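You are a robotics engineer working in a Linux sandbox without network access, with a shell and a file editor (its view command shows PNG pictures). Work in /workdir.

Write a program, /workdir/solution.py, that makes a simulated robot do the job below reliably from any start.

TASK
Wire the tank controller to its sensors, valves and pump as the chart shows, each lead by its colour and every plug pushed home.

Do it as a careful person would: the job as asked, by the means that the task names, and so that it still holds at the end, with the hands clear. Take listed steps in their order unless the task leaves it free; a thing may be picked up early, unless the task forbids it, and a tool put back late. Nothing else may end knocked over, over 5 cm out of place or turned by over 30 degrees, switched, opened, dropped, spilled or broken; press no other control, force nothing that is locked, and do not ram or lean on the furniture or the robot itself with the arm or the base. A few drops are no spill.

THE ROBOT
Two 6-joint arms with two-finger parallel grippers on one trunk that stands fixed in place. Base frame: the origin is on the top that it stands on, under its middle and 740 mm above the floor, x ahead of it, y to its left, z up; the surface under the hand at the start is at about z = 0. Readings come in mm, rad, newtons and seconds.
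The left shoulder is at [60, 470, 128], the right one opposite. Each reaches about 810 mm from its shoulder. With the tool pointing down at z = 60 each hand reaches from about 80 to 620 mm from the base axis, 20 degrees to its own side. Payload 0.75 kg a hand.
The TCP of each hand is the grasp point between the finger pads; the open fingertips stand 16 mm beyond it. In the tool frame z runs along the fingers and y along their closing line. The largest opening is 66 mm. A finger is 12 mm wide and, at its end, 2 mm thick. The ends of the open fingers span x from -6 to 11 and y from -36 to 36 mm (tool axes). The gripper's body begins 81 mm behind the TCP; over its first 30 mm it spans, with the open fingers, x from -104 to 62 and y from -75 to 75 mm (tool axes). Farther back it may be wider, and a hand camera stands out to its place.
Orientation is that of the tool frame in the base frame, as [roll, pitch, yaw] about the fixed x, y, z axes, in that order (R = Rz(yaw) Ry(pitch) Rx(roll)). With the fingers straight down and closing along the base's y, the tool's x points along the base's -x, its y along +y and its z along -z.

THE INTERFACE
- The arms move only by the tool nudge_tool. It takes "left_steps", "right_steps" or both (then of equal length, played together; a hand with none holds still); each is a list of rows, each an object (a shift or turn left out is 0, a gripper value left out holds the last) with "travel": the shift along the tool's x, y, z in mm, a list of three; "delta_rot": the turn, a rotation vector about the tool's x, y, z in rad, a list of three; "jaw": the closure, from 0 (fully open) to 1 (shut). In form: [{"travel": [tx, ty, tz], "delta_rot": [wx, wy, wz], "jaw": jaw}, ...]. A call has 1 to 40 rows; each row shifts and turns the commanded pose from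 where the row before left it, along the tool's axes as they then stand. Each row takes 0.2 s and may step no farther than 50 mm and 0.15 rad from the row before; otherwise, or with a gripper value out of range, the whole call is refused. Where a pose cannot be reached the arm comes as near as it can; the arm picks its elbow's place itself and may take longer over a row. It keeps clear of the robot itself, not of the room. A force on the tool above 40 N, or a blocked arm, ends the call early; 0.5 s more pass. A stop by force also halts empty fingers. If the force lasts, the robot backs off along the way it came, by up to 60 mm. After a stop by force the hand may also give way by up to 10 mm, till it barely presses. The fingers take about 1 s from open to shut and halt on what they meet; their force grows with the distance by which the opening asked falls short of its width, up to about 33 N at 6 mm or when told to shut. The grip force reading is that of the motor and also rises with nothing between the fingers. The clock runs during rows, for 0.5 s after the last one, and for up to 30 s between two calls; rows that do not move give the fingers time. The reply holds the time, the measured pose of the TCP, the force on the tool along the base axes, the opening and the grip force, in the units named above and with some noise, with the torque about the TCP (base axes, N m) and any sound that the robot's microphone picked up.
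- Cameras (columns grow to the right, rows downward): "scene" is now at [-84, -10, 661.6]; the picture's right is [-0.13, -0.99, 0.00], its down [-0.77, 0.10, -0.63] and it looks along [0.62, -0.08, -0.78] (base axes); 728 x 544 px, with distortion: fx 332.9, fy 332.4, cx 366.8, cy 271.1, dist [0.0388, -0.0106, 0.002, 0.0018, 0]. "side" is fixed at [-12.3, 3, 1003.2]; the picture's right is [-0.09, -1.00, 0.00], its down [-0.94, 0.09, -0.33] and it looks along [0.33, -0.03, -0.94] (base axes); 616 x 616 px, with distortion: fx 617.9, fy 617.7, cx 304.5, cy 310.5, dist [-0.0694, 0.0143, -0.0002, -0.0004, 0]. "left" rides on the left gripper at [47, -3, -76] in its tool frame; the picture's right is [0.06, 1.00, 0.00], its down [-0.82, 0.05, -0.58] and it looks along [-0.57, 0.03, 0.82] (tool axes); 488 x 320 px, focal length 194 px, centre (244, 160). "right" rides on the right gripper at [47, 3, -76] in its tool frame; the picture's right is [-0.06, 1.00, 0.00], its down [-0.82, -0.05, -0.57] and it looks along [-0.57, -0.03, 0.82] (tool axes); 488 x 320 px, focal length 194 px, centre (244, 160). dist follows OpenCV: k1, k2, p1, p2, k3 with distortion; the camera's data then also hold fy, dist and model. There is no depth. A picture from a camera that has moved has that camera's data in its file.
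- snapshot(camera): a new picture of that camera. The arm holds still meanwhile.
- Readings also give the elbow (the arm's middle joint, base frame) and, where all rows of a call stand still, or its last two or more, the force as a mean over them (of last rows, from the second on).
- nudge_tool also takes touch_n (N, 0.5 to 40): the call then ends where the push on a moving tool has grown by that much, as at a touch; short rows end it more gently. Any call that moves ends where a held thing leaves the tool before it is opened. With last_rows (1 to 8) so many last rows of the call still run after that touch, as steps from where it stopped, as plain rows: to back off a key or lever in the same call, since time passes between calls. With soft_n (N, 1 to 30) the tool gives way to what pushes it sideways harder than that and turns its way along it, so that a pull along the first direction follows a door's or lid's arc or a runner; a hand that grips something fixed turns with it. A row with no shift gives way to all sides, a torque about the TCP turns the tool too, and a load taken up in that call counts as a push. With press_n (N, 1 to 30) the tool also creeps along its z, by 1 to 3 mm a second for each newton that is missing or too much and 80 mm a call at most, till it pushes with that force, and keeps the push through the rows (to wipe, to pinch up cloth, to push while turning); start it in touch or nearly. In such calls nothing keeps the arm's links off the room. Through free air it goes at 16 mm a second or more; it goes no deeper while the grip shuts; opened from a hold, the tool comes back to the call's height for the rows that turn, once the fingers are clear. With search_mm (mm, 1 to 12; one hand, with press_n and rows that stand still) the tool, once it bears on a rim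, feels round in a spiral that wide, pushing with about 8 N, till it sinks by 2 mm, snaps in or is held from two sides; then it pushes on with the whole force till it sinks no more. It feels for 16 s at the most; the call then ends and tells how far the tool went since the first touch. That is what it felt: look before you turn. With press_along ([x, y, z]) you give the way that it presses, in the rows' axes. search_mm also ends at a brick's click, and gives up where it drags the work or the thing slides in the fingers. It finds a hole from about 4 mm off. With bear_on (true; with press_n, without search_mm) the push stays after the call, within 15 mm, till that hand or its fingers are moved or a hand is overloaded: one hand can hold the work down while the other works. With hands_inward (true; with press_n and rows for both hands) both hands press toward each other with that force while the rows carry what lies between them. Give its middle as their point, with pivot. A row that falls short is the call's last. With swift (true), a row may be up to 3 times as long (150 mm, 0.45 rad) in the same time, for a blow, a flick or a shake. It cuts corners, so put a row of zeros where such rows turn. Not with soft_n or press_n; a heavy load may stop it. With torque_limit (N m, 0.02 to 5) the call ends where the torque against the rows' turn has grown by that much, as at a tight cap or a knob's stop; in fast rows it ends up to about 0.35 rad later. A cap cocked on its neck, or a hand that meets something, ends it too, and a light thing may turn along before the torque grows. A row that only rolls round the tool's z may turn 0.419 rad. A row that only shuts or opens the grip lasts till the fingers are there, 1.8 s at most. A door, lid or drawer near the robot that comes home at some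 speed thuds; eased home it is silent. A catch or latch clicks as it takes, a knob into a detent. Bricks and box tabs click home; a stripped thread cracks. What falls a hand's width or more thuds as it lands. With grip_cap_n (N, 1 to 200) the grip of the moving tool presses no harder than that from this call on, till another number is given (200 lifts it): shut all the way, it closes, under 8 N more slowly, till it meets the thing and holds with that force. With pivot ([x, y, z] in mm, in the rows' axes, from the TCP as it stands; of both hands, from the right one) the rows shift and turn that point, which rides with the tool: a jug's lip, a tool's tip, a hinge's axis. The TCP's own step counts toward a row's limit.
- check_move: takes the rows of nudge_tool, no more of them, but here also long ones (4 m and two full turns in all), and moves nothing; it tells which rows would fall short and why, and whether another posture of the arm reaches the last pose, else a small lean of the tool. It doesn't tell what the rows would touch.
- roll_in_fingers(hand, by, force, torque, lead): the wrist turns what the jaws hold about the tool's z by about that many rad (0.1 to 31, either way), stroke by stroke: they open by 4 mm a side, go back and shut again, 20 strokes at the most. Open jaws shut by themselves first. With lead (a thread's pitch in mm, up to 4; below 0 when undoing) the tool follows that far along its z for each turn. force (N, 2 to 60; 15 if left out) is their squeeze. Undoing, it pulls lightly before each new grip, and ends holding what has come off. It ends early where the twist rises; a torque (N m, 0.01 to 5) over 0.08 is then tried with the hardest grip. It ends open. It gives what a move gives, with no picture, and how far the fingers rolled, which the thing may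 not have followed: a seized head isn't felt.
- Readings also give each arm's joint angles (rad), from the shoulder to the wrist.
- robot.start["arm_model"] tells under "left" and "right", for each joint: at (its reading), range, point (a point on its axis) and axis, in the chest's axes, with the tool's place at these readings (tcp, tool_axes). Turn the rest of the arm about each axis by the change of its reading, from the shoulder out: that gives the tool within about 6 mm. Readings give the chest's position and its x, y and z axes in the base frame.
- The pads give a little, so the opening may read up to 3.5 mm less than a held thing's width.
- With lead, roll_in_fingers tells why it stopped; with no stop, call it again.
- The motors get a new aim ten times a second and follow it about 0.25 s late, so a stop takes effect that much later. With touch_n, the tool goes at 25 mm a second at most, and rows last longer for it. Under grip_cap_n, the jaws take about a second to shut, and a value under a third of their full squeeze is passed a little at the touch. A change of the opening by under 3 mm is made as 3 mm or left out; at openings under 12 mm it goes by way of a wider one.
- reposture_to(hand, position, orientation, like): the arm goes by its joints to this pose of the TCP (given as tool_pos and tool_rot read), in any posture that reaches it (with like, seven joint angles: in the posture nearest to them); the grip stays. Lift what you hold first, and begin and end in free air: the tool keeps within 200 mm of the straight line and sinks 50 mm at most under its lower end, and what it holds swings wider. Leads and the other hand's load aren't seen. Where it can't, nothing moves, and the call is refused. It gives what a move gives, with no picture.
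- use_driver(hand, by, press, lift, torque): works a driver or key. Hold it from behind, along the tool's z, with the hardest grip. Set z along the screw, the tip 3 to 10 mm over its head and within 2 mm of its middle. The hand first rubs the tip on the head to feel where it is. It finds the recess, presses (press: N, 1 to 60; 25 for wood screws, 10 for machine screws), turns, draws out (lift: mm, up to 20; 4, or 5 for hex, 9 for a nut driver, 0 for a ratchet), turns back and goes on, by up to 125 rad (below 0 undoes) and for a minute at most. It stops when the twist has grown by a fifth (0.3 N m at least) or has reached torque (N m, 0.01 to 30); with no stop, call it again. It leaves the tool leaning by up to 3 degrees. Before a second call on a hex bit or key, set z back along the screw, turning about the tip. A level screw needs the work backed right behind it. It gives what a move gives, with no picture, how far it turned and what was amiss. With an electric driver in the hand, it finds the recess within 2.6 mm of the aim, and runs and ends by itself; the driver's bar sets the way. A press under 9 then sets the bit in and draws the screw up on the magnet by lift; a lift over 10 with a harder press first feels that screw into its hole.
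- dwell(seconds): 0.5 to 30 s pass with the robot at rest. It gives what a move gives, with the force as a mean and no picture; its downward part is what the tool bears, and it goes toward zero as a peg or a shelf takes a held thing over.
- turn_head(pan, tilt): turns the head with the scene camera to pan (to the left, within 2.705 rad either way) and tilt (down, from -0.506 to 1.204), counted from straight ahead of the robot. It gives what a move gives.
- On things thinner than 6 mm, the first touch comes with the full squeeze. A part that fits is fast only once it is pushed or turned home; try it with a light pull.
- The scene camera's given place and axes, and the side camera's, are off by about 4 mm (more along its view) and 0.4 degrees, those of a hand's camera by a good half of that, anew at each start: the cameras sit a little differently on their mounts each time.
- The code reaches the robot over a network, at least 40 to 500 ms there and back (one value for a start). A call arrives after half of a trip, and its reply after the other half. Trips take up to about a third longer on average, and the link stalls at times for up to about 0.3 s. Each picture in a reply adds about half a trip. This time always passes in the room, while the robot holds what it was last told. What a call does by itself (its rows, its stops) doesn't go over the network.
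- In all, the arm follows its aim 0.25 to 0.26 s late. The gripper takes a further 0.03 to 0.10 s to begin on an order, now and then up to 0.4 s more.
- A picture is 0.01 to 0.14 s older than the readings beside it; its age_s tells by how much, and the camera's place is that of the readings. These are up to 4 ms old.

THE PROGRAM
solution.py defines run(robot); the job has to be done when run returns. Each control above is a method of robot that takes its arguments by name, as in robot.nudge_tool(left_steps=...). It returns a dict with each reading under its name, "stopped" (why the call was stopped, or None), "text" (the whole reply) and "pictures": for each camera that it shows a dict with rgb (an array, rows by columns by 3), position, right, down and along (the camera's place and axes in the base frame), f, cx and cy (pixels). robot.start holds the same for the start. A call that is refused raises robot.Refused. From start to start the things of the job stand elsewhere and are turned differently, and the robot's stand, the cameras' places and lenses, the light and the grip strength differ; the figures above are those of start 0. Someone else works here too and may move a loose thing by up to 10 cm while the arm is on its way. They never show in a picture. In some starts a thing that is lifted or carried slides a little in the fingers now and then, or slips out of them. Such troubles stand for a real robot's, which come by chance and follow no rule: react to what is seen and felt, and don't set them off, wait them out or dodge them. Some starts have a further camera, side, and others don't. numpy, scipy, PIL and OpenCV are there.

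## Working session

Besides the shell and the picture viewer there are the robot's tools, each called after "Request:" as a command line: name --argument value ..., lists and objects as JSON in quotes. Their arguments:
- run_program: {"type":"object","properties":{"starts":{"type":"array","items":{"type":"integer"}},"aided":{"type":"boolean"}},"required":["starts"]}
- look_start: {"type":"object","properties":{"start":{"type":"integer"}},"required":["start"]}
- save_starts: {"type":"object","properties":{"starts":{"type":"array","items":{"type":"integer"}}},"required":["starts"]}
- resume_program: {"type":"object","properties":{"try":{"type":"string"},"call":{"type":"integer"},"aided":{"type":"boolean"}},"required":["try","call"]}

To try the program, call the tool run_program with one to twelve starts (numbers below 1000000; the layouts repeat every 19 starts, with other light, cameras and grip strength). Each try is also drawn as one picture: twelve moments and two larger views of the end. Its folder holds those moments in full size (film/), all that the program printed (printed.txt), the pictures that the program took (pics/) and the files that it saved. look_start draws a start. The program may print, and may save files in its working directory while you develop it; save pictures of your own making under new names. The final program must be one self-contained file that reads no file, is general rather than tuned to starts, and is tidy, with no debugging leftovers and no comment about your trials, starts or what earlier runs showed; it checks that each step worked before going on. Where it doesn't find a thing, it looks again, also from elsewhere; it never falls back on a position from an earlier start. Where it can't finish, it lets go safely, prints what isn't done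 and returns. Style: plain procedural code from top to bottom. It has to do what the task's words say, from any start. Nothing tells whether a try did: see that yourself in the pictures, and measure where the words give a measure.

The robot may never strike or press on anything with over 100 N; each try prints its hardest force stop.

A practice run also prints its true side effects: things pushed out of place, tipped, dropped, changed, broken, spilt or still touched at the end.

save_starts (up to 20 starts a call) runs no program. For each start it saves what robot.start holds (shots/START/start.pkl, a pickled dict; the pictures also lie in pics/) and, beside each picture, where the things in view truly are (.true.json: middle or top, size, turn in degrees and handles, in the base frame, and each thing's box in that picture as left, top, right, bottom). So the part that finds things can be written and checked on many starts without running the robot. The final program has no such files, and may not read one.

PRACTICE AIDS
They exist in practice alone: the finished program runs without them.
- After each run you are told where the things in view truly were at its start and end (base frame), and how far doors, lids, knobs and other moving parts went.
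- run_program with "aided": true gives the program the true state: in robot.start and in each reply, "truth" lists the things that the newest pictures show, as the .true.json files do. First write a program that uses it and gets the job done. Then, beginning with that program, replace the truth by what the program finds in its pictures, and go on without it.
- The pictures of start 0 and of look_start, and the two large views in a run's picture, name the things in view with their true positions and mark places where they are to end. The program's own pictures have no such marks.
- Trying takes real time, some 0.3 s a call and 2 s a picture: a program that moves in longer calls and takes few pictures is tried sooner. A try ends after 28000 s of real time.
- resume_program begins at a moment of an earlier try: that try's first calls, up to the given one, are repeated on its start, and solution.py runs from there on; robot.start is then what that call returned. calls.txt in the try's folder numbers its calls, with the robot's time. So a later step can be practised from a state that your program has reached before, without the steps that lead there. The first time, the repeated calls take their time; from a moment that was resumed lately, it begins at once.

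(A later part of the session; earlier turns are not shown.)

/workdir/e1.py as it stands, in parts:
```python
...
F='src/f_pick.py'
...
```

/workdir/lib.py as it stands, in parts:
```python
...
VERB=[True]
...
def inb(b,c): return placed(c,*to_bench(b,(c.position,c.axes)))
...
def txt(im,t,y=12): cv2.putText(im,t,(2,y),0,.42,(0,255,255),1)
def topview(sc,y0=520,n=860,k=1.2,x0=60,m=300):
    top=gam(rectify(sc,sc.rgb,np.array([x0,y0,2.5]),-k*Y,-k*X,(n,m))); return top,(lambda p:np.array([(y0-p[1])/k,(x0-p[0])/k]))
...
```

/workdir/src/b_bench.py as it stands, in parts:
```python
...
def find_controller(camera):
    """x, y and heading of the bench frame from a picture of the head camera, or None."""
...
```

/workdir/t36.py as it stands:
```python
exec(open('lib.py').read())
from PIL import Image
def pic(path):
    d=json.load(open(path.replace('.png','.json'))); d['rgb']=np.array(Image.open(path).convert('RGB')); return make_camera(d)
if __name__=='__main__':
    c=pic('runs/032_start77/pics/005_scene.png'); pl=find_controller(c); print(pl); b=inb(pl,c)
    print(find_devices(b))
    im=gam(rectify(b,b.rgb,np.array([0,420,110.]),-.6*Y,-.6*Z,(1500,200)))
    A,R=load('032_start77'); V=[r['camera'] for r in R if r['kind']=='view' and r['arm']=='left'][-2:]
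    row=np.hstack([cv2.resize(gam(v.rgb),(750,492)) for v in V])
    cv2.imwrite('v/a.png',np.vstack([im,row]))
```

Request:
run_program --starts '[77]'

```text
start 77: the program ran to its end; ended at 202 s after 122 calls; force stops 0; side effects: none; picture: runs/033_start77/film.png
truly, at the start (base frame, mm): blue lead middle [211.0, -119.0, 3.0]; blue plug middle [194.0, 127.0, 7.0], turned 177.0 degrees; blue plug middle [227.0, -366.0, 7.0], turned 177.0 degrees; yellow lead middle [269.0, -231.0, 3.0]; yellow plug middle [269.0, 16.0, 7.0], turned 173.0 degrees; yellow plug middle [268.0, -478.0, 7.0], turned 173.0 degrees; green lead middle [382.0, 33.0, 3.0]; green plug middle [383.0, 280.0, 7.0], turned 174.0 degrees; green plug middle [381.0, -214.0, 7.0], turned 172.0 degrees; red lead middle [293.0, -51.0, 3.0]; red plug middle [277.0, 195.0, 7.0], turned 172.0 degrees; red plug middle [308.0, -297.0, 7.0], turned 178.0 degrees; white lead middle [349.0, -69.0, 3.0]; white plug middle [331.0, 177.0, 7.0], turned 179.0 degrees; white plug middle [367.0, -315.0, 7.0], turned 176.0 degrees; wiring chart middle [635.0, -90.0, 187.0], turned -90.0 degrees
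truly, at the end (base frame, mm): blue lead middle [211.0, -119.0, 3.0]; blue plug middle [194.0, 127.0, 7.0], turned 177.0 degrees; blue plug middle [227.0, -366.0, 7.0], turned 177.0 degrees; yellow lead middle [258.0, -232.0, 3.0]; yellow plug middle [269.0, 14.0, 8.0], turned -11.0 degrees; yellow plug middle [268.0, -478.0, 7.0], turned 179.0 degrees; green lead middle [297.0, -128.0, 20.0]; green plug middle [405.0, 22.0, 41.0], turned -98.0 degrees; green plug middle [406.0, -270.0, 40.0], turned -52.0 degrees; red lead middle [292.0, -51.0, 3.0]; red plug middle [277.0, 195.0, 7.0], turned -177.0 degrees; red plug middle [308.0, -297.0, 7.0], turned -176.0 degrees; white lead middle [349.0, -69.0, 3.0]; white plug middle [331.0, 177.0, 7.0], turned -176.0 degrees; white plug middle [367.0, -315.0, 7.0], turned -176.0 degrees; tie mounts carton middle [590.0, 583.0, 15.0], turned -86.0 degrees
EXCEPTION ^^^^^^^^^^^^^^
  File "solution.py", line 781, in send
    reply = job.robot.nudge_tool(**{arm.name + "_steps": rows[first:first + 40]})
  File "solution.py", line 1831, in call
    if ST['t']>CAP: raise TimeoutError('dev cap')
                    ^^^^^^^^^^^^^^^^^^^^^^^^^^^^^
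TimeoutError: dev cap
```

```bash
cd /workdir && head -64 runs/033_start77/log.txt | cut -c1-170; python3 build.py final && cp solution.py final_034.py && rm -rf src_034 && cp -r src src_034 && awk 'length>120{print FILENAME": "FNR": "length}' solution.py; grep -n "log(\|record(\|DBG\|pickle\|open(" solution.py; python3 -m pyflakes solution.py 2>&1 | head; python3 -c "import ast;ast.parse(open('/workdir/solution.py').read())"; cat tidy.py | head -30
```

```text
   5.3 devices [np.float64(320.0), np.float64(199.0), np.float64(-201.0), np.float64(-303.0), np.float64(-403.0)]
   5.3 bench [426. -72.   0.] [ 320.  157. -201. -303. -403.]
  12.4 view left 359 0.9 [-0.   0.  -0.2 -0.  -0.  -0. ]
  17.8 view left 231 0.87 [-0.  0. -0. -0. -0.  0.]
  22.1 view left 253 1.0 [-0.  0. -0. -0. -0. -0.]
  25.7 view left 156 1.0 [-0. -0. -0.  0. -0.  0.]
  28.0 view left 177 0.84 [-0. -0. -0.  0. -0.  0.]
  30.4 view left 212 0.85 [ 0.2  0.1 -0.2 -0.   0.  -0. ]
  33.0 view left 142 0.76 [-0.  0. -0. -0. -0.  0.]
  36.0 view left 123 0.72 [-0.1  0.  -0.1 -0.  -0.  -0. ]
  36.0 TROUBLE in survey a device's socket and name were not found
  43.0 devices [np.float64(319.0), np.float64(201.0), np.float64(-200.0), np.float64(-300.0), np.float64(-401.0)]
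  43.0 bench [426. -72.   0.] [ 319.  201. -200. -300. -401.]
  49.9 view left 399 1.0 [-0.2  0.  -0.2  0.  -0.  -0. ]
  55.3 view left 231 1.0 [-0. -0. -0.  0. -0.  0.]
  59.7 view left 254 1.0 [-0.  0. -0. -0. -0. -0.]
  63.2 view left 158 1.0 [-0. -0. -0.  0. -0.  0.]
  65.5 view left 200 1.0 [-0.  0.  0. -0.  0. -0.]
  68.3 view left 208 1.0 [-0. -0. -0.  0. -0.  0.]
  71.0 view left 104 1.0 [-0.1 -0.1  0.   0.  -0.   0. ]
  71.0 fit left [ 0.6  0.5 -0.8 -0.2 -3.4  2.6] [-0.5 -1.1 -0.3] [ 429.8  -75.    -0.   320.   200.  -200.3 -300.  -401. ]
  80.2 view right 345 1.0 [-0.1 -0.1 -0.1  0.  -0.   0. ]
  85.1 view right 237 1.0 [-0.  0. -0. -0. -0. -0.]
  89.4 view right 250 1.0 [-0. -0. -0.  0. -0.  0.]
  92.4 view right 160 1.0 [-0.  0. -0. -0. -0. -0.]
  94.8 view right 218 1.0 [-0.  0. -0. -0. -0. -0.]
  97.6 view right 219 1.0 [-0.2 -0.1  0.1 -0.  -0.  -0. ]
 100.4 view right 156 1.0 [-0. -0. -0.  0. -0.  0.]
 103.2 view right 104 1.0 [-0.1  0.1  0.  -0.  -0.  -0. ]
 103.2 fit right [ 0.8  0.3  0.  -4.6  1.1 -0.8] [-3.6 -1.3  5.2] [ 420.2  -76.5   -0.   319.   201.  -200.1 -300.2 -399.8]
 108.8 chart [1 2 0 3 4] [2 0 3 1 4] 
 [[0.3 0.3 0.9 0.5 0.3]
 [0.8 0.5 0.3 0.3 0.3]
 [0.3 0.3 0.6 0.9 0.4]
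 [0.5 0.7 0.3 0.3 0.3]
 [0.3 0.3 0.3 0.4 0.8]]
 108.8 connect green 7 [(array([-38., 343.,   7.]), 87, np.float64(0.82)), (array([ -40., -138.,    7.]), -90, np.float64(0.82))]
 108.8   grasp {'lean': 0.26, 'roll': 0.15, 'along': 0.0, 'opening': 28.0, 'floor': 0.0, 'flip': 0.0, 'cost': 1.0} None
 117.9   seen green [ -38.7 -140.1    7.5] -89.1 rough 0.99 fit 0.84 tilt 2.0 [0.3 1.4 0. ]
 117.9   grasp {'lean': 0.26, 'roll': 0.15, 'along': 0.0, 'opening': 28.0, 'floor': 0.0, 'flip': 0.0, 'cost': 1.0} None
 120.1   seen green [ -38.  -139.9    7.5] -89.9 rough 0.98 fit 0.81 tilt 1.2 [-0.4  1.8  0. ]
 120.1   grasp {'lean': 0.26, 'roll': 0.15, 'along': 0.0, 'opening': 28.0, 'floor': 0.0, 'flip': 0.0, 'cost': 1.0} None
 122.1   settle [-0.1 -0.   0.7]
 123.7   down [-1.2  0.2  0.6]
 126.6   holding 13.5 [ 2.5  0.  12.2] 14.9
 126.6   in hand [ 1.9  1.  12. ] lean 14.1 yaw -0.1 score 0.58 0.84 tip [-24.5   1.   18.6]
 128.2   beside [ True False]
 130.0   beside [False False]
 137.1   in hand [ 2.3  1.  11.3] lean 14.5 yaw -0.5 score 0.71 0.87 tip [-24.    0.8  18.1]
 137.1   socket [-0.6  0.1 -0. ] 38 1.0
 140.2   settle [-0.5  0.6 -0. ]
 141.5     entry [0.6 0.  0.2] [ 0.2 -0.4] F [-7.  -3.5  0.8] w 13.5 
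 142.9     10N [ 4.2 -0.1  0. ] [-0.  -0.5] F [-12.   -1.   -1.2] w 13.5 
 145.1    TEXT ['heard: snap']
 145.1     push 18 [ 9.  -0.2  0.3] [-0.3 -0.4] F [-2.1  1.2 -2.7] w 13.5 SNAP
 147.2     push 18 [ 9.1 -0.3  0.3] [-0.3 -0.4] F [-1.2  2.3 -1.8] w 13.5 SNAP
 156.5 connect green 0 [(array([-55., 210.,   7.]), 72, np.float64(0.85))]
 156.5   grasp {'lean': 0.26, 'roll': 0.0, 'along': 0.0, 'opening': 28.0, 'floor': 0.0, 'flip': 0.0, 'cost': 0.0} None
 161.7   seen green [-53.7 211.5   7.6] 72.5 rough 1.00 fit 0.79 tilt 1.2 [-0.7 -0.5  0.1]
 161.7   grasp {'lean': 0.26, 'roll': 0.0, 'along': 0.0, 'opening': 28.0, 'floor': 0.0, 'flip': 0.0, 'cost': 0.0} None
 163.8   seen green [-53.9 211.6   7.5] 73.6 rough 1.00 fit 0.76 tilt 0.4 [-0.2 -2.9 -0.1]
 163.8   grasp {'lean': 0.26, 'roll': 0.0, 'along': 0.0, 'opening': 28.0, 'floor': 0.0, 'flip': 0.0, 'cost': 0.0} None
 165.7   settle [-0.2 -1.6  1.1]
 166.6   settle [-0.2 -0.3 -0.3]
1760 lines
355:    return np.log((rgb[..., 1:].min(-1) + 12.0) / (rgb[..., 0] + 12.0))
496:    return np.log((camera.rgb + 8.0) / (mat + 8.0)).astype(np.float32)
704:    image = cv2.GaussianBlur(np.log(picture.rgb + np.float32(8)), (0, 0), 1.4)
975:    grey = np.log(grey.astype(np.float32) + 10)
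1023:        tint = np.log((np.median(part(1.5, 4, 0.12, 0.24), (0, 1)) + 8) / (np.median(name, (0, 1)) + 8))
python3.13: No module named pyflakes
def sub(f,a,b):
    p='/workdir/src/'+f+'.py'; s=open(p).read(); assert s.count(a)==1,(f,a,s.count(a)); open(p,'w').write(s.replace(a,b))
sub('b_bench','''    face = cv2.blur(rectify(camera, edge_image(camera), np.array([0, -600, SOCKET_HEIGHT - 20]), Y, Z, (1201, 41)), (7, 5))
''','''    face = rectify(camera, edge_image(camera), np.array([0, -600, SOCKET_HEIGHT - 20]), Y, Z, (1201, 41))
    face = cv2.blur(face, (7, 5))
''')
sub('b_bench','''    for roll, closer in product(*(step * np.arange(-count, count + 1) for step, count in ((0.03, reach // 9), (7, reach // 14)))):
''','''    rolls, closings = (step * np.arange(-count, count + 1) for step, count in ((0.03, reach // 9), (7, reach // 14)))
    for roll, closer in product(rolls, closings):
''')
sub('b_bench','''            best_score, best_change = scores.max(), np.r_[closer * camera.axes[:, 2], camera.axes @ [down, -right, roll]]
''','''            best_score = scores.max()
            best_change = np.r_[closer * camera.axes[:, 2], camera.axes @ [down, -right, roll]]
''')
sub('c_leads','''    return shortest_path(np.maximum(apart * (apart < 16), minimum_spanning_tree(apart).toarray()), directed=False, indices=0)[1:]
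''','''    links = np.maximum(apart * (apart < 16), minimum_spanning_tree(apart).toarray())
    return shortest_path(links, directed=False, indices=0)[1:]
''')
sub('c_leads','''    for start, end, radius, count in ((BOOT_END, -BARREL_END - 3, BOOT_RADIUS, 3), (-BARREL_END, BARREL_END, BARREL_RADIUS, 7),
''','''    for start, end, radius, count in ((BOOT_END, -BARREL_END - 3, BOOT_RADIUS, 3),
                                      (-BARREL_END, BARREL_END, BARREL_RADIUS, 7),
''')
sub('c_leads','''        scores = agreement(grain, project(camera, points + shifts[:, None]), np.c_[x * x - y * y, 2 * x * y]) / len(spots)
''','''        pixels = project(camera, points + shifts[:, None])
        scores = agreement(grain, pixels, np.c_[x * x - y * y, 2 * x * y]) / len(spots)
''')
sub('c_leads','''    along, across = np.array(list(product(np.arange(max(start, BOOT_END), min(end, COLLAR_END), 1.0), (-0.5, 0, 0.5)))).T
''','''    places = np.arange(max(start, BOOT_END), min(end, COLLAR_END), 1.0)
    along, across = np.array(list(product(places, (-0.5, 0, 0.5)))).T
''')
```

```bash
cd /workdir && cat > chk.py <<'E'
import ast,builtins,symtable,re
s=open('solution.py').read(); t=ast.parse(s)
top=symtable.symtable(s,'s','exec'); defined={x.get_name() for x in top.get_symbols() if x.is_assigned() or x.is_imported() or x.is_namespace()}
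used=set()
def walk(tb):
    for x in tb.get_symbols():
        if x.is_referenced() and (x.is_global() or tb is top):
            used.add(x.get_name())
            if x.get_name() not in defined and not hasattr(builtins,x.get_name()): print('undefined',x.get_name(),tb.get_name())
        if tb is not top and x.is_local() and not x.is_referenced() and x.get_name()!='_' and not any(c.lookup(x.get_name()) for c in tb.get_children() if x.get_name() in c.get_identifiers()): print('unused local',tb.get_name(),x.get_name())
    for c in tb.get_children(): walk(c)
walk(top); print('unused globals',defined-used)
print('4 blank',len(re.findall(r'\n\n\n\n',s)))
print([l for l in s.splitlines() if re.search(r'#.*(start|run|trial|earlier)',l)])
E
python3 chk.py; cmp solution.py final_034.py
```

```text
unused local HemmedIn __init__
unused local genexpr .0
unused local finger_corners opening
unused local finger_corners side
unused local label_edges centre
unused local label_edges normal
unused local label_edges sign
unused local ring_edges radius
unused local ring_edges sign
unused local find_steps probes
unused local genexpr .0
unused local colour_images shades
unused local other_leads colour
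unused local patch weight
unused local genexpr .0
unused local beside_plug plug
unused local search_plug slope
unused local colour_shares pixels
unused local colour_shares off_bright_collar
unused local cables_beside edges
unused local genexpr .0
unused local hand_points tip
unused local hand_points middle
unused local genexpr .0
unused local route step
unused local travel height
unused local travel extra
unused local travel back
unused local genexpr .0
unused local genexpr .0
unused local genexpr .0
unused local genexpr .0
unused local read_chart tints
unused local read_chart written
unused local genexpr .0
unused local crowding across
unused local genexpr .0
unused local clutter_around colour
unused local genexpr .0
unused local genexpr .0
unused local cable_pose shift
unused local genexpr .0
unused local genexpr .0
unused local genexpr .0
unused local genexpr .0
unused local press end
unused local press give
unused local press lead
unused local seated_ends colour
unused local genexpr .0
unused local free_spots room
unused local genexpr .0
unused local lambda arm
unused local put_away plug
unused local genexpr .0
unused local genexpr .0
unused globals {'run'}
4 blank 0
[]
```

Request:
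run_program --starts '[86,87,88,89,90,91,92,93,94,95,96,97]'

```text
start 86: the program ran to its end; ended at 941 s after 608 calls; force stops 1, the hardest at 49 N; side effects: none; picture: runs/034_start86/film.png
truly, at the start (base frame, mm): blue lead middle [246.0, 302.0, 3.0]; blue plug middle [215.0, 547.0, 7.0], turned 179.0 degrees; blue plug middle [249.0, 56.0, 7.0], turned 162.0 degrees; yellow lead middle [151.0, 39.0, 3.0]; yellow plug middle [168.0, 285.0, 7.0], turned 170.0 degrees; yellow plug middle [134.0, -208.0, 7.0], turned 170.0 degrees; green lead middle [293.0, 216.0, 3.0]; green plug middle [295.0, 462.0, 7.0], turned 172.0 degrees; green plug middle [290.0, -31.0, 7.0], turned 169.0 degrees; red lead middle [224.0, 70.0, 3.0]; red plug middle [221.0, 317.0, 7.0], turned 166.0 degrees; red plug middle [227.0, -176.0, 7.0], turned 175.0 degrees; white lead middle [272.0, 86.0, 3.0]; white plug middle [261.0, 333.0, 7.0], turned 178.0 degrees; white plug middle [283.0, -160.0, 7.0], turned 173.0 degrees; rail stops carton middle [490.0, -536.0, 23.0], turned -87.0 degrees
truly, at the end (base frame, mm): blue lead middle [197.0, 297.0, 15.0]; blue plug middle [306.0, 450.0, 40.0], turned 73.0 degrees; blue plug middle [306.0, 176.0, 40.0], turned -101.0 degrees; yellow lead middle [189.0, 203.0, 17.0]; yellow plug middle [306.0, 330.0, 40.0], turned -94.0 degrees; yellow plug middle [305.0, 84.0, 39.0], turned 151.0 degrees; green lead middle [198.0, 75.0, 17.0]; green plug middle [306.0, 222.0, 40.0], turned -57.0 degrees; green plug middle [306.0, -70.0, 40.0], turned 91.0 degrees; red lead middle [211.0, -23.0, 21.0]; red plug middle [306.0, 130.0, 40.0], turned -90.0 degrees; red plug middle [306.0, -170.0, 40.0], turned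 -98.0 degrees; white lead middle [260.0, -72.0, 17.0]; white plug middle [305.0, 38.0, 39.0], turned -82.0 degrees; white plug middle [305.0, -270.0, 40.0], turned 140.0 degrees; rail stops carton middle [490.0, -536.0, 23.0], turned -87.0 degrees
All leads are wired and pushed home.

start 87: the program ran to its end; ended at 607 s after 366 calls; force stops 0; side effects: none; picture: runs/034_start87/film.png
truly, at the start (base frame, mm): blue lead middle [151.0, -14.0, 3.0]; blue plug middle [135.0, 233.0, 7.0], turned 177.0 degrees; blue plug middle [167.0, -260.0, 7.0], turned 177.0 degrees; yellow lead middle [211.0, -148.0, 3.0]; yellow plug middle [211.0, 99.0, 7.0], turned 174.0 degrees; yellow plug middle [212.0, -395.0, 7.0], turned 174.0 degrees; green lead middle [255.0, 97.0, 3.0]; green plug middle [257.0, 344.0, 7.0], turned 165.0 degrees; green plug middle [250.0, -150.0, 7.0], turned 158.0 degrees; red lead middle [309.0, -92.0, 3.0]; red plug middle [350.0, 144.0, 7.0], turned 174.0 degrees; red plug middle [293.0, -325.0, 7.0], turned -167.0 degrees; white lead middle [336.0, 3.0, 28.0]; white plug middle [469.0, 63.0, 85.0], turned 59.0 degrees; white plug middle [327.0, -214.0, 7.0], turned 3.0 degrees; wiring chart middle [584.0, -30.0, 187.0], turned -90.0 degrees
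truly, at the end (base frame, mm): blue lead middle [244.0, 160.0, 19.0]; blue plug middle [356.0, 300.0, 40.0], turned -96.0 degrees; blue plug middle [356.0, 26.0, 40.0], turned -90.0 degrees; yellow lead middle [240.0, 51.0, 18.0]; yellow plug middle [356.0, 180.0, 40.0], turned -91.0 degrees; yellow plug middle [356.0, -67.0, 40.0], turned -69.0 degrees; green lead middle [248.0, -78.0, 18.0]; green plug middle [356.0, 72.0, 40.0], turned -90.0 degrees; green plug middle [356.0, -220.0, 40.0], turned -92.0 degrees; red lead middle [250.0, -168.0, 15.0]; red plug middle [356.0, -20.0, 40.0], turned -80.0 degrees; red plug middle [356.0, -320.0, 40.0], turned 104.0 degrees; white lead middle [252.0, -266.0, 17.0]; white plug middle [355.0, -112.0, 39.0], turned 22.0 degrees; white plug middle [356.0, -420.0, 40.0], turned -109.0 degrees; tie mounts carton middle [540.0, 633.0, 15.0], turned -86.0 degrees
All leads are wired and pushed home.

start 88: the program ran to its end; ended at 616 s after 414 calls; force stops 0; side effects: none; picture: runs/034_start88/film.png
truly, at the start (base frame, mm): blue lead middle [187.0, 25.0, 3.0]; blue plug middle [198.0, 272.0, 7.0], turned 171.0 degrees; blue plug middle [177.0, -221.0, 7.0], turned 171.0 degrees; yellow lead middle [366.0, -119.0, 5.0]; yellow plug middle [397.0, 125.0, 8.0], turned -17.0 degrees; yellow plug middle [348.0, -365.0, 8.0], turned 175.0 degrees; green lead middle [373.0, -47.0, 4.0]; green plug middle [394.0, 198.0, 8.0], turned 171.0 degrees; green plug middle [374.0, -292.0, 8.0], turned 7.0 degrees; red lead middle [288.0, 46.0, 3.0]; red plug middle [266.0, 292.0, 7.0], turned 173.0 degrees; red plug middle [309.0, -200.0, 7.0], turned 179.0 degrees; white lead middle [341.0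, 98.0, 3.0]; white plug middle [338.0, 344.0, 7.0], turned 175.0 degrees; white plug middle [343.0, -149.0, 8.0], turned -1.0 degrees; wiring chart middle [633.0, -47.0, 187.0], turned -90.0 degrees
truly, at the end (base frame, mm): blue lead middle [294.0, 210.0, 17.0]; blue plug middle [406.0, 350.0, 40.0], turned 76.0 degrees; blue plug middle [406.0, 76.0, 40.0], turned -102.0 degrees; yellow lead middle [349.0, 46.0, 18.0]; yellow plug middle [405.0, 229.0, 40.0], turned -74.0 degrees; yellow plug middle [406.0, -17.0, 40.0], turned -90.0 degrees; green lead middle [352.0, 13.0, 15.0]; green plug middle [406.0, 122.0, 40.0], turned -92.0 degrees; green plug middle [406.0, -170.0, 40.0], turned 91.0 degrees; red lead middle [300.0, -123.0, 16.0]; red plug middle [405.0, 30.0, 39.0], turned -85.0 degrees; red plug middle [406.0, -270.0, 40.0], turned -97.0 degrees; white lead middle [302.0, -219.0, 19.0]; white plug middle [406.0, -62.0, 40.0], turned -90.0 degrees; white plug middle [406.0, -370.0, 40.0], turned 101.0 degrees; rail stops carton middle [590.0, -636.0, 23.0], turned -87.0 degrees
All leads are wired and pushed home.

start 89: the program ran to its end; ended at 722 s after 446 calls; force stops 0; side effects: none; picture: runs/034_start89/film.png
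truly, at the start (base frame, mm): blue lead middle [226.0, 139.0, 3.0]; blue plug middle [227.0, 385.0, 7.0], turned 172.0 degrees; blue plug middle [220.0, -106.0, 7.0], turned -176.0 degrees; yellow lead middle [233.0, -62.0, 4.0]; yellow plug middle [192.0, 182.0, 7.0], turned -10.0 degrees; yellow plug middle [270.0, -306.0, 7.0], turned -179.0 degrees; green lead middle [288.0, 45.0, 4.0]; green plug middle [278.0, 291.0, 7.0], turned 1.0 degrees; green plug middle [292.0, -202.0, 7.0], turned -178.0 degrees; red lead middle [277.0, 48.0, 4.0]; red plug middle [330.0, 286.0, 7.0], turned 173.0 degrees; red plug middle [217.0, -190.0, 7.0], turned -146.0 degrees; white lead middle [382.0, 116.0, 3.0]; white plug middle [385.0, 363.0, 7.0], turned 174.0 degrees; white plug middle [378.0, -131.0, 7.0], turned 171.0 degrees; wiring chart middle [635.0, 20.0, 187.0], turned -90.0 degrees
truly, at the end (base frame, mm): blue lead middle [294.0, 210.0, 18.0]; blue plug middle [406.0, 350.0, 40.0], turned -71.0 degrees; blue plug middle [406.0, 76.0, 40.0], turned -89.0 degrees; yellow lead middle [289.0, 103.0, 18.0]; yellow plug middle [406.0, 230.0, 40.0], turned -89.0 degrees; yellow plug middle [406.0, -16.0, 40.0], turned -87.0 degrees; green lead middle [299.0, -24.0, 17.0]; green plug middle [405.0, 122.0, 40.0], turned 95.0 degrees; green plug middle [406.0, -170.0, 40.0], turned 90.0 degrees; red lead middle [301.0, -114.0, 17.0]; red plug middle [406.0, 30.0, 40.0], turned -78.0 degrees; red plug middle [406.0, -270.0, 40.0], turned 90.0 degrees; white lead middle [302.0, -220.0, 16.0]; white plug middle [406.0, -62.0, 39.0], turned 45.0 degrees; white plug middle [405.0, -370.0, 39.0], turned -169.0 degrees; rail stops carton middle [590.0, -636.0, 23.0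], turned -87.0 degrees
All leads are wired and pushed home.

start 90: the program ran to its end; ended at 624 s after 416 calls; force stops 0; side effects: none; picture: runs/034_start90/film.png
truly, at the start (base frame, mm): blue lead middle [236.0, 143.0, 4.0]; blue plug middle [262.0, 386.0, 7.0], turned 173.0 degrees; blue plug middle [216.0, -100.0, 7.0], turned 160.0 degrees; yellow lead middle [222.0, 43.0, 3.0]; yellow plug middle [204.0, 289.0, 7.0], turned 171.0 degrees; yellow plug middle [254.0, -202.0, 7.0], turned -174.0 degrees; green lead middle [307.0, 45.0, 3.0]; green plug middle [311.0, 292.0, 7.0], turned 174.0 degrees; green plug middle [304.0, -201.0, 7.0], turned 171.0 degrees; red lead middle [326.0, -26.0, 3.0]; red plug middle [335.0, 221.0, 7.0], turned 166.0 degrees; red plug middle [318.0, -273.0, 7.0], turned 172.0 degrees; white lead middle [374.0, -38.0, 3.0]; white plug middle [389.0, 208.0, 7.0], turned 171.0 degrees; white plug middle [358.0, -285.0, 7.0], turned 168.0 degrees; wiring chart middle [634.0, 20.0, 187.0], turned -90.0 degrees
truly, at the end (base frame, mm): blue lead middle [294.0, 210.0, 18.0]; blue plug middle [406.0, 350.0, 40.0], turned -115.0 degrees; blue plug middle [406.0, 76.0, 40.0], turned -94.0 degrees; yellow lead middle [298.0, 80.0, 19.0]; yellow plug middle [406.0, 230.0, 40.0], turned -60.0 degrees; yellow plug middle [405.0, -16.0, 39.0], turned -170.0 degrees; green lead middle [299.0, -30.0, 17.0]; green plug middle [406.0, 122.0, 40.0], turned -88.0 degrees; green plug middle [406.0, -170.0, 40.0], turned -98.0 degrees; red lead middle [301.0, -125.0, 16.0]; red plug middle [406.0, 30.0, 40.0], turned -88.0 degrees; red plug middle [406.0, -270.0, 40.0], turned -106.0 degrees; white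 lead middle [326.0, -182.0, 28.0]; white plug middle [405.0, -62.0, 39.0], turned -85.0 degrees; white plug middle [406.0, -370.0, 40.0], turned -97.0 degrees; rail stops carton middle [590.0, -636.0, 23.0], turned -87.0 degrees
All leads are wired and pushed home.

start 91: the program ran to its end; ended at 649 s after 407 calls; force stops 0; side effects: none; picture: runs/034_start91/film.png
truly, at the start (base frame, mm): blue lead middle [206.0, 58.0, 3.0]; blue plug middle [172.0, 303.0, 7.0], turned 174.0 degrees; blue plug middle [240.0, -186.0, 8.0], turned -83.0 degrees; yellow lead middle [240.0, -52.0, 3.0]; yellow plug middle [271.0, 193.0, 7.0], turned 170.0 degrees; yellow plug middle [209.0, -297.0, 7.0], turned 168.0 degrees; green lead middle [328.0, 179.0, 3.0]; green plug middle [373.0, 422.0, 7.0], turned 163.0 degrees; green plug middle [284.0, -64.0, 7.0], turned 163.0 degrees; red lead middle [316.0, -45.0, 3.0]; red plug middle [319.0, 202.0, 8.0], turned -92.0 degrees; red plug middle [313.0, -292.0, 7.0], turned 16.0 degrees; white lead middle [375.0, 41.0, 3.0]; white plug middle [388.0, 287.0, 7.0], turned 172.0 degrees; white plug middle [362.0, -206.0, 7.0], turned 169.0 degrees; wiring chart middle [635.0, 20.0, 187.0], turned -90.0 degrees
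truly, at the end (base frame, mm): blue lead middle [296.0, 219.0, 17.0]; blue plug middle [406.0, 350.0, 40.0], turned 90.0 degrees; blue plug middle [406.0, 76.0, 40.0], turned 91.0 degrees; yellow lead middle [314.0, 103.0, 20.0]; yellow plug middle [406.0, 230.0, 40.0], turned -84.0 degrees; yellow plug middle [406.0, -16.0, 40.0], turned -90.0 degrees; green lead middle [297.0, -24.0, 17.0]; green plug middle [406.0, 122.0, 40.0], turned -87.0 degrees; green plug middle [406.0, -170.0, 40.0], turned -119.0 degrees; red lead middle [300.0, -117.0, 16.0]; red plug middle [406.0, 30.0, 40.0], turned -88.0 degrees; red plug middle [406.0, -270.0, 40.0], turned 101.0 degrees; white lead middle [301.0, -219.0, 17.0]; white plug middle [405.0, -62.0, 39.0], turned -84.0 degrees; white plug middle [405.0, -370.0, 40.0], turned 176.0 degrees; rail stops carton middle [590.0, -636.0, 23.0], turned -87.0 degrees
All leads are wired and pushed home.

start 92: the program ran to its end; ended at 518 s after 347 calls; force stops 0; side effects: none; picture: runs/034_start92/film.png
truly, at the start (base frame, mm): blue lead middle [148.0, 28.0, 3.0]; blue plug middle [153.0, 275.0, 7.0], turned 172.0 degrees; blue plug middle [142.0, -219.0, 7.0], turned 172.0 degrees; yellow lead middle [236.0, -32.0, 4.0]; yellow plug middle [331.0, 190.0, 7.0], turned -36.0 degrees; yellow plug middle [218.0, -272.0, 7.0], turned -175.0 degrees; green lead middle [209.0, 88.0, 3.0]; green plug middle [233.0, 334.0, 7.0], turned 173.0 degrees; green plug middle [185.0, -157.0, 7.0], turned 169.0 degrees; red lead middle [274.0, -3.0, 3.0]; red plug middle [271.0, 244.0, 7.0], turned 158.0 degrees; red plug middle [285.0, -250.0, 7.0], turned 169.0 degrees; white lead middle [293.0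, 99.0, 3.0]; white plug middle [285.0, 346.0, 7.0], turned 172.0 degrees; white plug middle [297.0, -148.0, 7.0], turned 165.0 degrees; wiring chart middle [582.0, 61.0, 187.0], turned -91.0 degrees
truly, at the end (base frame, mm): blue lead middle [245.0, 260.0, 18.0]; blue plug middle [356.0, 400.0, 40.0], turned 89.0 degrees; blue plug middle [356.0, 126.0, 40.0], turned 98.0 degrees; yellow lead middle [273.0, 110.0, 21.0]; yellow plug middle [356.0, 280.0, 40.0], turned -89.0 degrees; yellow plug middle [356.0, 34.0, 40.0], turned -92.0 degrees; green lead middle [248.0, 22.0, 17.0]; green plug middle [356.0, 172.0, 40.0], turned -89.0 degrees; green plug middle [356.0, -120.0, 40.0], turned -89.0 degrees; red lead middle [287.0, -104.0, 16.0]; red plug middle [356.0, 80.0, 40.0], turned -90.0 degrees; red plug middle [356.0, -220.0, 40.0], turned 117.0 degrees; white lead middle [254.0, -162.0, 15.0]; white plug middle [355.0, -13.0, 40.0], turned -88.0 degrees; white plug middle [356.0, -320.0, 40.0], turned -112.0 degrees; rail stops carton middle [540.0, -586.0, 23.0], turned -87.0 degrees
All leads are wired and pushed home.

start 93: the program ran to its end; ended at 581 s after 380 calls; force stops 0; side effects: none; picture: runs/034_start93/film.png
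truly, at the start (base frame, mm): blue lead middle [211.0, 93.0, 3.0]; blue plug middle [211.0, 339.0, 7.0], turned 164.0 degrees; blue plug middle [223.0, -152.0, 7.0], turned 149.0 degrees; yellow lead middle [213.0, 75.0, 4.0]; yellow plug middle [249.0, 319.0, 7.0], turned 170.0 degrees; yellow plug middle [181.0, -169.0, 7.0], turned 171.0 degrees; green lead middle [306.0, 119.0, 4.0]; green plug middle [314.0, 364.0, 7.0], turned 127.0 degrees; green plug middle [304.0, -126.0, 7.0], turned -179.0 degrees; red lead middle [286.0, 20.0, 4.0]; red plug middle [325.0, 264.0, 7.0], turned -13.0 degrees; red plug middle [259.0, -224.0, 7.0], turned 176.0 degrees; white lead middle [363.0, 76.0, 3.0]; white plug middle [366.0, 323.0, 7.0], turned 174.0 degrees; white plug middle [360.0, -171.0, 7.0], turned 172.0 degrees; wiring chart middle [635.0, 70.0, 187.0], turned -90.0 degrees
truly, at the end (base frame, mm): blue lead middle [294.0, 260.0, 18.0]; blue plug middle [406.0, 400.0, 40.0], turned -81.0 degrees; blue plug middle [406.0, 126.0, 40.0], turned -91.0 degrees; yellow lead middle [290.0, 153.0, 17.0]; yellow plug middle [406.0, 280.0, 40.0], turned -84.0 degrees; yellow plug middle [405.0, 34.0, 39.0], turned -113.0 degrees; green lead middle [311.0, 23.0, 16.0]; green plug middle [406.0, 172.0, 40.0], turned -137.0 degrees; green plug middle [406.0, -120.0, 40.0], turned 91.0 degrees; red lead middle [302.0, -75.0, 17.0]; red plug middle [405.0, 80.0, 40.0], turned -91.0 degrees; red plug middle [406.0, -220.0, 40.0], turned -90.0 degrees; white lead middle [302.0, -173.0, 17.0]; white plug middle [406.0, -13.0, 40.0], turned -86.0 degrees; white plug middle [405.0, -319.0, 40.0], turned 109.0 degrees; rail stops carton middle [590.0, -586.0, 23.0],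 turned -87.0 degrees
All leads are wired and pushed home.

start 94: the program ran to its end; ended at 2374 s after 1464 calls; force stops 13, the hardest at 56 N; side effects: none; picture: runs/034_start94/film.png
truly, at the start (base frame, mm): blue lead middle [244.0, 120.0, 3.0]; blue plug middle [259.0, 366.0, 7.0], turned 173.0 degrees; blue plug middle [230.0, -126.0, 7.0], turned 179.0 degrees; yellow lead middle [242.0, -35.0, 4.0]; yellow plug middle [195.0, 207.0, 7.0], turned 17.0 degrees; yellow plug middle [291.0, -276.0, 7.0], turned -172.0 degrees; green lead middle [309.0, 50.0, 3.0]; green plug middle [326.0, 296.0, 7.0], turned 171.0 degrees; green plug middle [292.0, -196.0, 7.0], turned 168.0 degrees; red lead middle [344.0, -47.0, 5.0]; red plug middle [349.0, 199.0, 7.0], turned 3.0 degrees; red plug middle [334.0, -293.0, 7.0], turned -178.0 degrees; white lead middle [356.0, 121.0, 3.0]; white plug middle [352.0, 367.0, 7.0], turned 174.0 degrees; white plug middle [357.0, -126.0, 7.0], turned 159.0 degrees; wiring chart middle [635.0, 20.0, 187.0], turned -90.0 degrees
truly, at the end (base frame, mm): blue lead middle [300.0, 230.0, 19.0]; blue plug middle [406.0, 350.0, 40.0], turned 69.0 degrees; blue plug middle [406.0, 76.0, 40.0], turned 114.0 degrees; yellow lead middle [223.0, 275.0, 15.0]; yellow plug middle [178.0, 281.0, 13.0], turned 102.0 degrees; yellow plug middle [405.0, 229.0, 39.0], turned -60.0 degrees; green lead middle [299.0, -29.0, 17.0]; green plug middle [406.0, 122.0, 40.0], turned 32.0 degrees; green plug middle [406.0, -170.0, 40.0], turned 90.0 degrees; red lead middle [302.0, -118.0, 16.0]; red plug middle [406.0, 30.0, 40.0], turned -89.0 degrees; red plug middle [405.0, -270.0, 40.0], turned -159.0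 degrees; white lead middle [303.0, -213.0, 17.0]; white plug middle [406.0, -62.0, 40.0], turned -89.0 degrees; white plug middle [405.0, -370.0, 39.0], turned 115.0 degrees; rail stops carton middle [590.0, -636.0, 23.0], turned -87.0 degrees
Not done: the yellow lead is not home in port 4

start 95: the program ran to its end; ended at 507 s after 335 calls; force stops 0; side effects: none; picture: runs/034_start95/film.png
truly, at the start (base frame, mm): blue lead middle [187.0, -55.0, 3.0]; blue plug middle [149.0, 188.0, 7.0], turned -178.0 degrees; blue plug middle [226.0, -299.0, 7.0], turned -177.0 degrees; yellow lead middle [309.0, -96.0, 4.0]; yellow plug middle [255.0, 143.0, 7.0], turned -173.0 degrees; yellow plug middle [375.0, -331.0, 7.0], turned -173.0 degrees; green lead middle [283.0, 17.0, 4.0]; green plug middle [278.0, 261.0, 7.0], turned -176.0 degrees; green plug middle [296.0, -226.0, 7.0], turned -174.0 degrees; red lead middle [335.0, -108.0, 3.0]; red plug middle [348.0, 136.0, 7.0], turned 170.0 degrees; red plug middle [333.0, -349.0, 7.0], turned -171.0 degrees; white lead middle [372.0, 38.0, 3.0]; white plug middle [377.0, 284.0, 7.0], turned 169.0 degrees; white plug middle [393.0, -206.0, 7.0], turned -176.0 degrees; wiring chart middle [634.0, -30.0, 187.0], turned -90.0 degrees
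truly, at the end (base frame, mm): blue lead middle [295.0, 159.0, 18.0]; blue plug middle [406.0, 300.0, 40.0], turned -151.0 degrees; blue plug middle [406.0, 25.0, 40.0], turned 94.0 degrees; yellow lead middle [312.0, 19.0, 19.0]; yellow plug middle [406.0, 180.0, 40.0], turned -8.0 degrees; yellow plug middle [406.0, -66.0, 40.0], turned -88.0 degrees; green lead middle [301.0, -74.0, 18.0]; green plug middle [406.0, 72.0, 41.0], turned 130.0 degrees; green plug middle [406.0, -220.0, 40.0], turned 88.0 degrees; red lead middle [301.0, -176.0, 16.0]; red plug middle [406.0, -20.0, 40.0], turned -93.0 degrees; red plug middle [406.0, -320.0, 40.0], turned 98.0 degrees; white lead middle [334.0, -235.0, 27.0]; white plug middle [406.0, -112.0, 40.0], turned 23.0 degrees; white plug middle [405.0, -419.0, 40.0], turned 85.0 degrees
All leads are wired and pushed home.

start 96: the program ran to its end; ended at 548 s after 332 calls; force stops 0; side effects: none; picture: runs/034_start96/film.png
truly, at the start (base frame, mm): blue lead middle [211.0, -119.0, 3.0]; blue plug middle [194.0, 127.0, 7.0], turned 177.0 degrees; blue plug middle [227.0, -366.0, 7.0], turned 177.0 degrees; yellow lead middle [269.0, -231.0, 3.0]; yellow plug middle [269.0, 16.0, 7.0], turned 173.0 degrees; yellow plug middle [268.0, -478.0, 7.0], turned 173.0 degrees; green lead middle [382.0, 33.0, 3.0]; green plug middle [383.0, 280.0, 7.0], turned 174.0 degrees; green plug middle [381.0, -214.0, 7.0], turned 172.0 degrees; red lead middle [293.0, -51.0, 3.0]; red plug middle [277.0, 195.0, 7.0], turned 172.0 degrees; red plug middle [308.0, -297.0, 7.0], turned 178.0 degrees; white lead middle [349.0, -69.0, 3.0]; white plug middle [331.0, 177.0, 7.0], turned 179.0 degrees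; white plug middle [367.0, -315.0, 7.0], turned 176.0 degrees; wiring chart middle [635.0, -90.0, 187.0], turned -90.0 degrees
truly, at the end (base frame, mm): blue lead middle [294.0, 110.0, 18.0]; blue plug middle [406.0, 250.0, 40.0], turned -111.0 degrees; blue plug middle [406.0, -24.0, 39.0], turned -96.0 degrees; yellow lead middle [290.0, 3.0, 18.0]; yellow plug middle [405.0, 130.0, 40.0], turned 110.0 degrees; yellow plug middle [406.0, -116.0, 40.0], turned -90.0 degrees; green lead middle [298.0, -127.0, 18.0]; green plug middle [405.0, 22.0, 39.0], turned -82.0 degrees; green plug middle [406.0, -270.0, 40.0], turned 91.0 degrees; red lead middle [299.0, -221.0, 18.0]; red plug middle [406.0, -70.0, 40.0], turned -89.0 degrees; red plug middle [406.0, -370.0, 40.0], turned -95.0 degrees; white lead middle [302.0, -320.0, 16.0]; white plug middle [406.0, -162.0, 40.0], turned -87.0 degrees; white plug middle [406.0, -470.0, 40.0], turned 116.0 degrees; tie mounts carton middle [590.0, 583.0, 15.0], turned -86.0 degrees
All leads are wired and pushed home.

start 97: the program ran to its end; ended at 559 s after 340 calls; force stops 0; side effects: none; picture: runs/034_start97/film.png
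truly, at the start (base frame, mm): blue lead middle [142.0, -79.0, 3.0]; blue plug middle [125.0, 167.0, 7.0], turned 177.0 degrees; blue plug middle [159.0, -325.0, 7.0], turned 178.0 degrees; yellow lead middle [167.0, 17.0, 3.0]; yellow plug middle [131.0, 261.0, 7.0], turned -178.0 degrees; yellow plug middle [203.0, -227.0, 7.0], turned -178.0 degrees; green lead middle [244.0, -41.0, 3.0]; green plug middle [252.0, 206.0, 7.0], turned 173.0 degrees; green plug middle [237.0, -287.0, 7.0], turned 170.0 degrees; red lead middle [340.0, -67.0, 3.0]; red plug middle [341.0, 180.0, 7.0], turned 166.0 degrees; red plug middle [338.0, -314.0, 7.0], turned 173.0 degrees; white lead middle [294.0, 25.0, 3.0]; white plug middle [266.0, 270.0, 7.0], turned -179.0 degrees; white plug middle [280.0, -219.0, 7.0], turned 149.0 degrees; wiring chart middle [584.0, -30.0, 187.0], turned -90.0 degrees
truly, at the end (base frame, mm): blue lead middle [244.0, 160.0, 18.0]; blue plug middle [356.0, 300.0, 40.0], turned 75.0 degrees; blue plug middle [356.0, 26.0, 40.0], turned 83.0 degrees; yellow lead middle [240.0, 53.0, 17.0]; yellow plug middle [356.0, 180.0, 40.0], turned 105.0 degrees; yellow plug middle [356.0, -66.0, 40.0], turned -75.0 degrees; green lead middle [247.0, -76.0, 18.0]; green plug middle [355.0, 72.0, 39.0], turned -89.0 degrees; green plug middle [356.0, -220.0, 40.0], turned -90.0 degrees; red lead middle [257.0, -182.0, 16.0]; red plug middle [356.0, -20.0, 40.0], turned -88.0 degrees; red plug middle [356.0, -320.0, 40.0], turned -108.0 degrees; white lead middle [294.0, -233.0, 30.0]; white plug middle [355.0, -112.0, 39.0], turned -59.0 degrees; white plug middle [355.0, -419.0, 40.0], turned 73.0 degrees; tie mounts carton middle [540.0, 633.0, 15.0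], turned -86.0 degrees
All leads are wired and pushed home.
```

```bash
cd /workdir && cmp solution.py final_034.py; ls runs/034_start94 runs/034_start94/film; ls runs/034_start94/pics | wc -l; ls runs/034_start94/pics/*scene.png | wc -l; head -5 runs/034_start94/calls.txt | cut -c1-250; grep -n -i "stop\|force" runs/034_start94/calls.txt | cut -c1-200 | head -30
```

```text
runs/034_start94:
calls.txt
film
film.png
pics
printed.txt
solution.py

runs/034_start94/film:
00_0s.png
01_370s.png
02_880s.png
03_1164s.png
04_1484s.png
05_1633s.png
06_1782s.png
07_1967s.png
08_2117s.png
09_2191s.png
10_2265s.png
11_2374s.png
748
86
1 1.9 s reposture_to
2 3.8 s reposture_to
3 5.2 s turn_head
4 5.5 s snapshot
5 11.7 s nudge_tool
```

View /workdir/runs/034_start94/film.png

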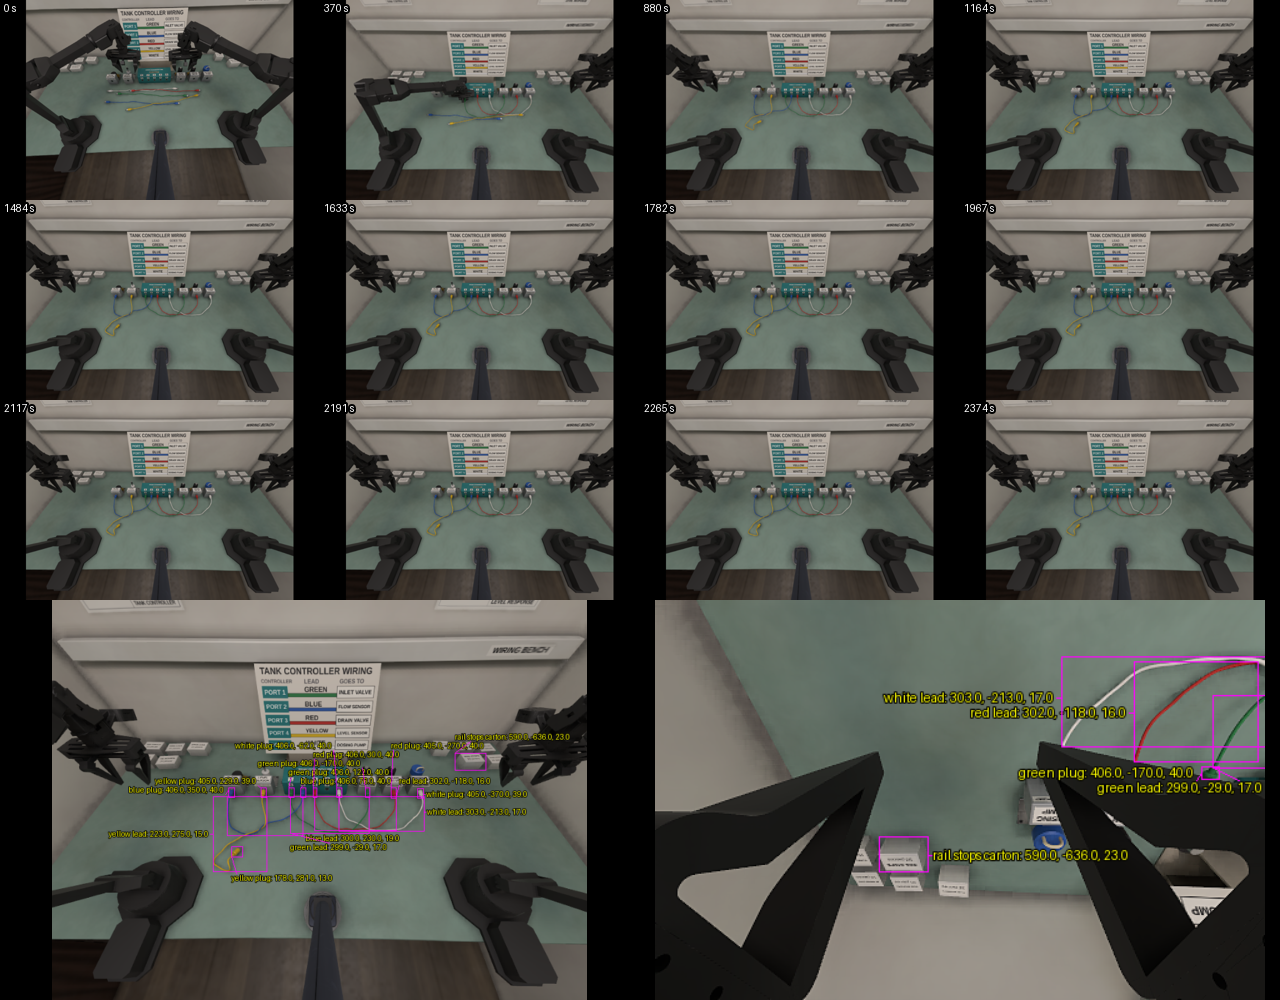

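```bash
cd /workdir && cat > t42.py <<'E'
exec(open('t36.py').read().split("if __name__")[0])
VERB[0]=False
run=sys.argv[1]; F=sorted(glob.glob(f'runs/{run}/pics/*scene.png'),key=lambda f:int(os.path.basename(f).split('_')[0]))
calls={int(l.split()[0]):float(l.split()[1]) for l in open(f'runs/{run}/calls.txt')}
pl=find_controller(pic(F[1] if os.path.basename(F[0]).startswith('000') else F[0])); print(pl)
print([(i,os.path.basename(f)[:-10]) for i,f in enumerate(F)])
sel=eval(sys.argv[2]); T=[]
for i in sel:
    c=inb(pl,pic(F[i])); top,_=topview(c,y0=480,n=400,k=1.8,x0=30,m=215); n=int(os.path.basename(F[i]).split('_')[0])
    txt(top,'%d: pic %d'%(i,n)); T.append(top)
while len(T)%4: T.append(0*T[0])
cv2.imwrite('v/a.png',np.vstack([np.hstack(T[k:k+4]) for k in range(0,len(T),4)]))
E
python3 t42.py 034_start94 "range(8,36)"; sed -n '1,12p' runs/034_start94/calls.txt; cat runs/034_start94/pics/005_scene.json | head -c 600
```

```text
[406.  26.   0.]
[(0, '000'), (1, '005'), (2, '050'), (3, '051'), (4, '052'), (5, '084'), (6, '115'), (7, '116'), (8, '144'), (9, '178'), (10, '179'), (11, '196'), (12, '212'), (13, '243'), (14, '269'), (15, '270'), (16, '295'), (17, '325'), (18, '326'), (19, '350'), (20, '375'), (21, '397'), (22, '411'), (23, '431'), (24, '446'), (25, '463'), (26, '479'), (27, '495'), (28, '510'), (29, '524'), (30, '553'), (31, '569'), (32, '585'), (33, '601'), (34, '617'), (35, '633'), (36, '649'), (37, '668'), (38, '684'), (39, '700'), (40, '716'), (41, '732'), (42, '748'), (43, '765'), (44, '781'), (45, '797'), (46, '814'), (47, '831'), (48, '870'), (49, '871'), (50, '887'), (51, '904'), (52, '920'), (53, '937'), (54, '953'), (55, '969'), (56, '985'), (57, '1001'), (58, '1017'), (59, '1033'), (60, '1049'), (61, '1065'), (62, '1081'), (63, '1098'), (64,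 '1114'), (65, '1130'), (66, '1146'), (67, '1197'), (68, '1198'), (69, '1214'), (70, '1230'), (71, '1246'), (72, '1262'), (73, '1278'), (74, '1294'), (75, '1311'), (76, '1327'), (77, '1343'), (78, '1359'), (79, '1376'), (80, '1391'), (81, '1407'), (82, '1423'), (83, '1439'), (84, '1454'), (85, '1470')]
1 1.9 s reposture_to
2 3.8 s reposture_to
3 5.2 s turn_head
4 5.5 s snapshot
5 11.7 s nudge_tool
6 11.9 s snapshot
7 18.0 s nudge_tool
8 18.2 s snapshot
9 22.3 s nudge_tool
10 22.6 s snapshot
11 25.4 s nudge_tool
12 25.6 s snapshot
{"position": [-86.5, -0.0, 657.4], "right": [-0.0012, -1.0, 0.0], "down": [-0.813, 0.001, -0.5822], "along": [0.5822, -0.0007, -0.813], "f": 279.2, "cx": 366.8, "cy": 271.1, "fy": 278.8, "dist": [0.0388, -0.0106, 0.002, 0.0018, 0], "model": "radial", "age_s": 0.122}
```

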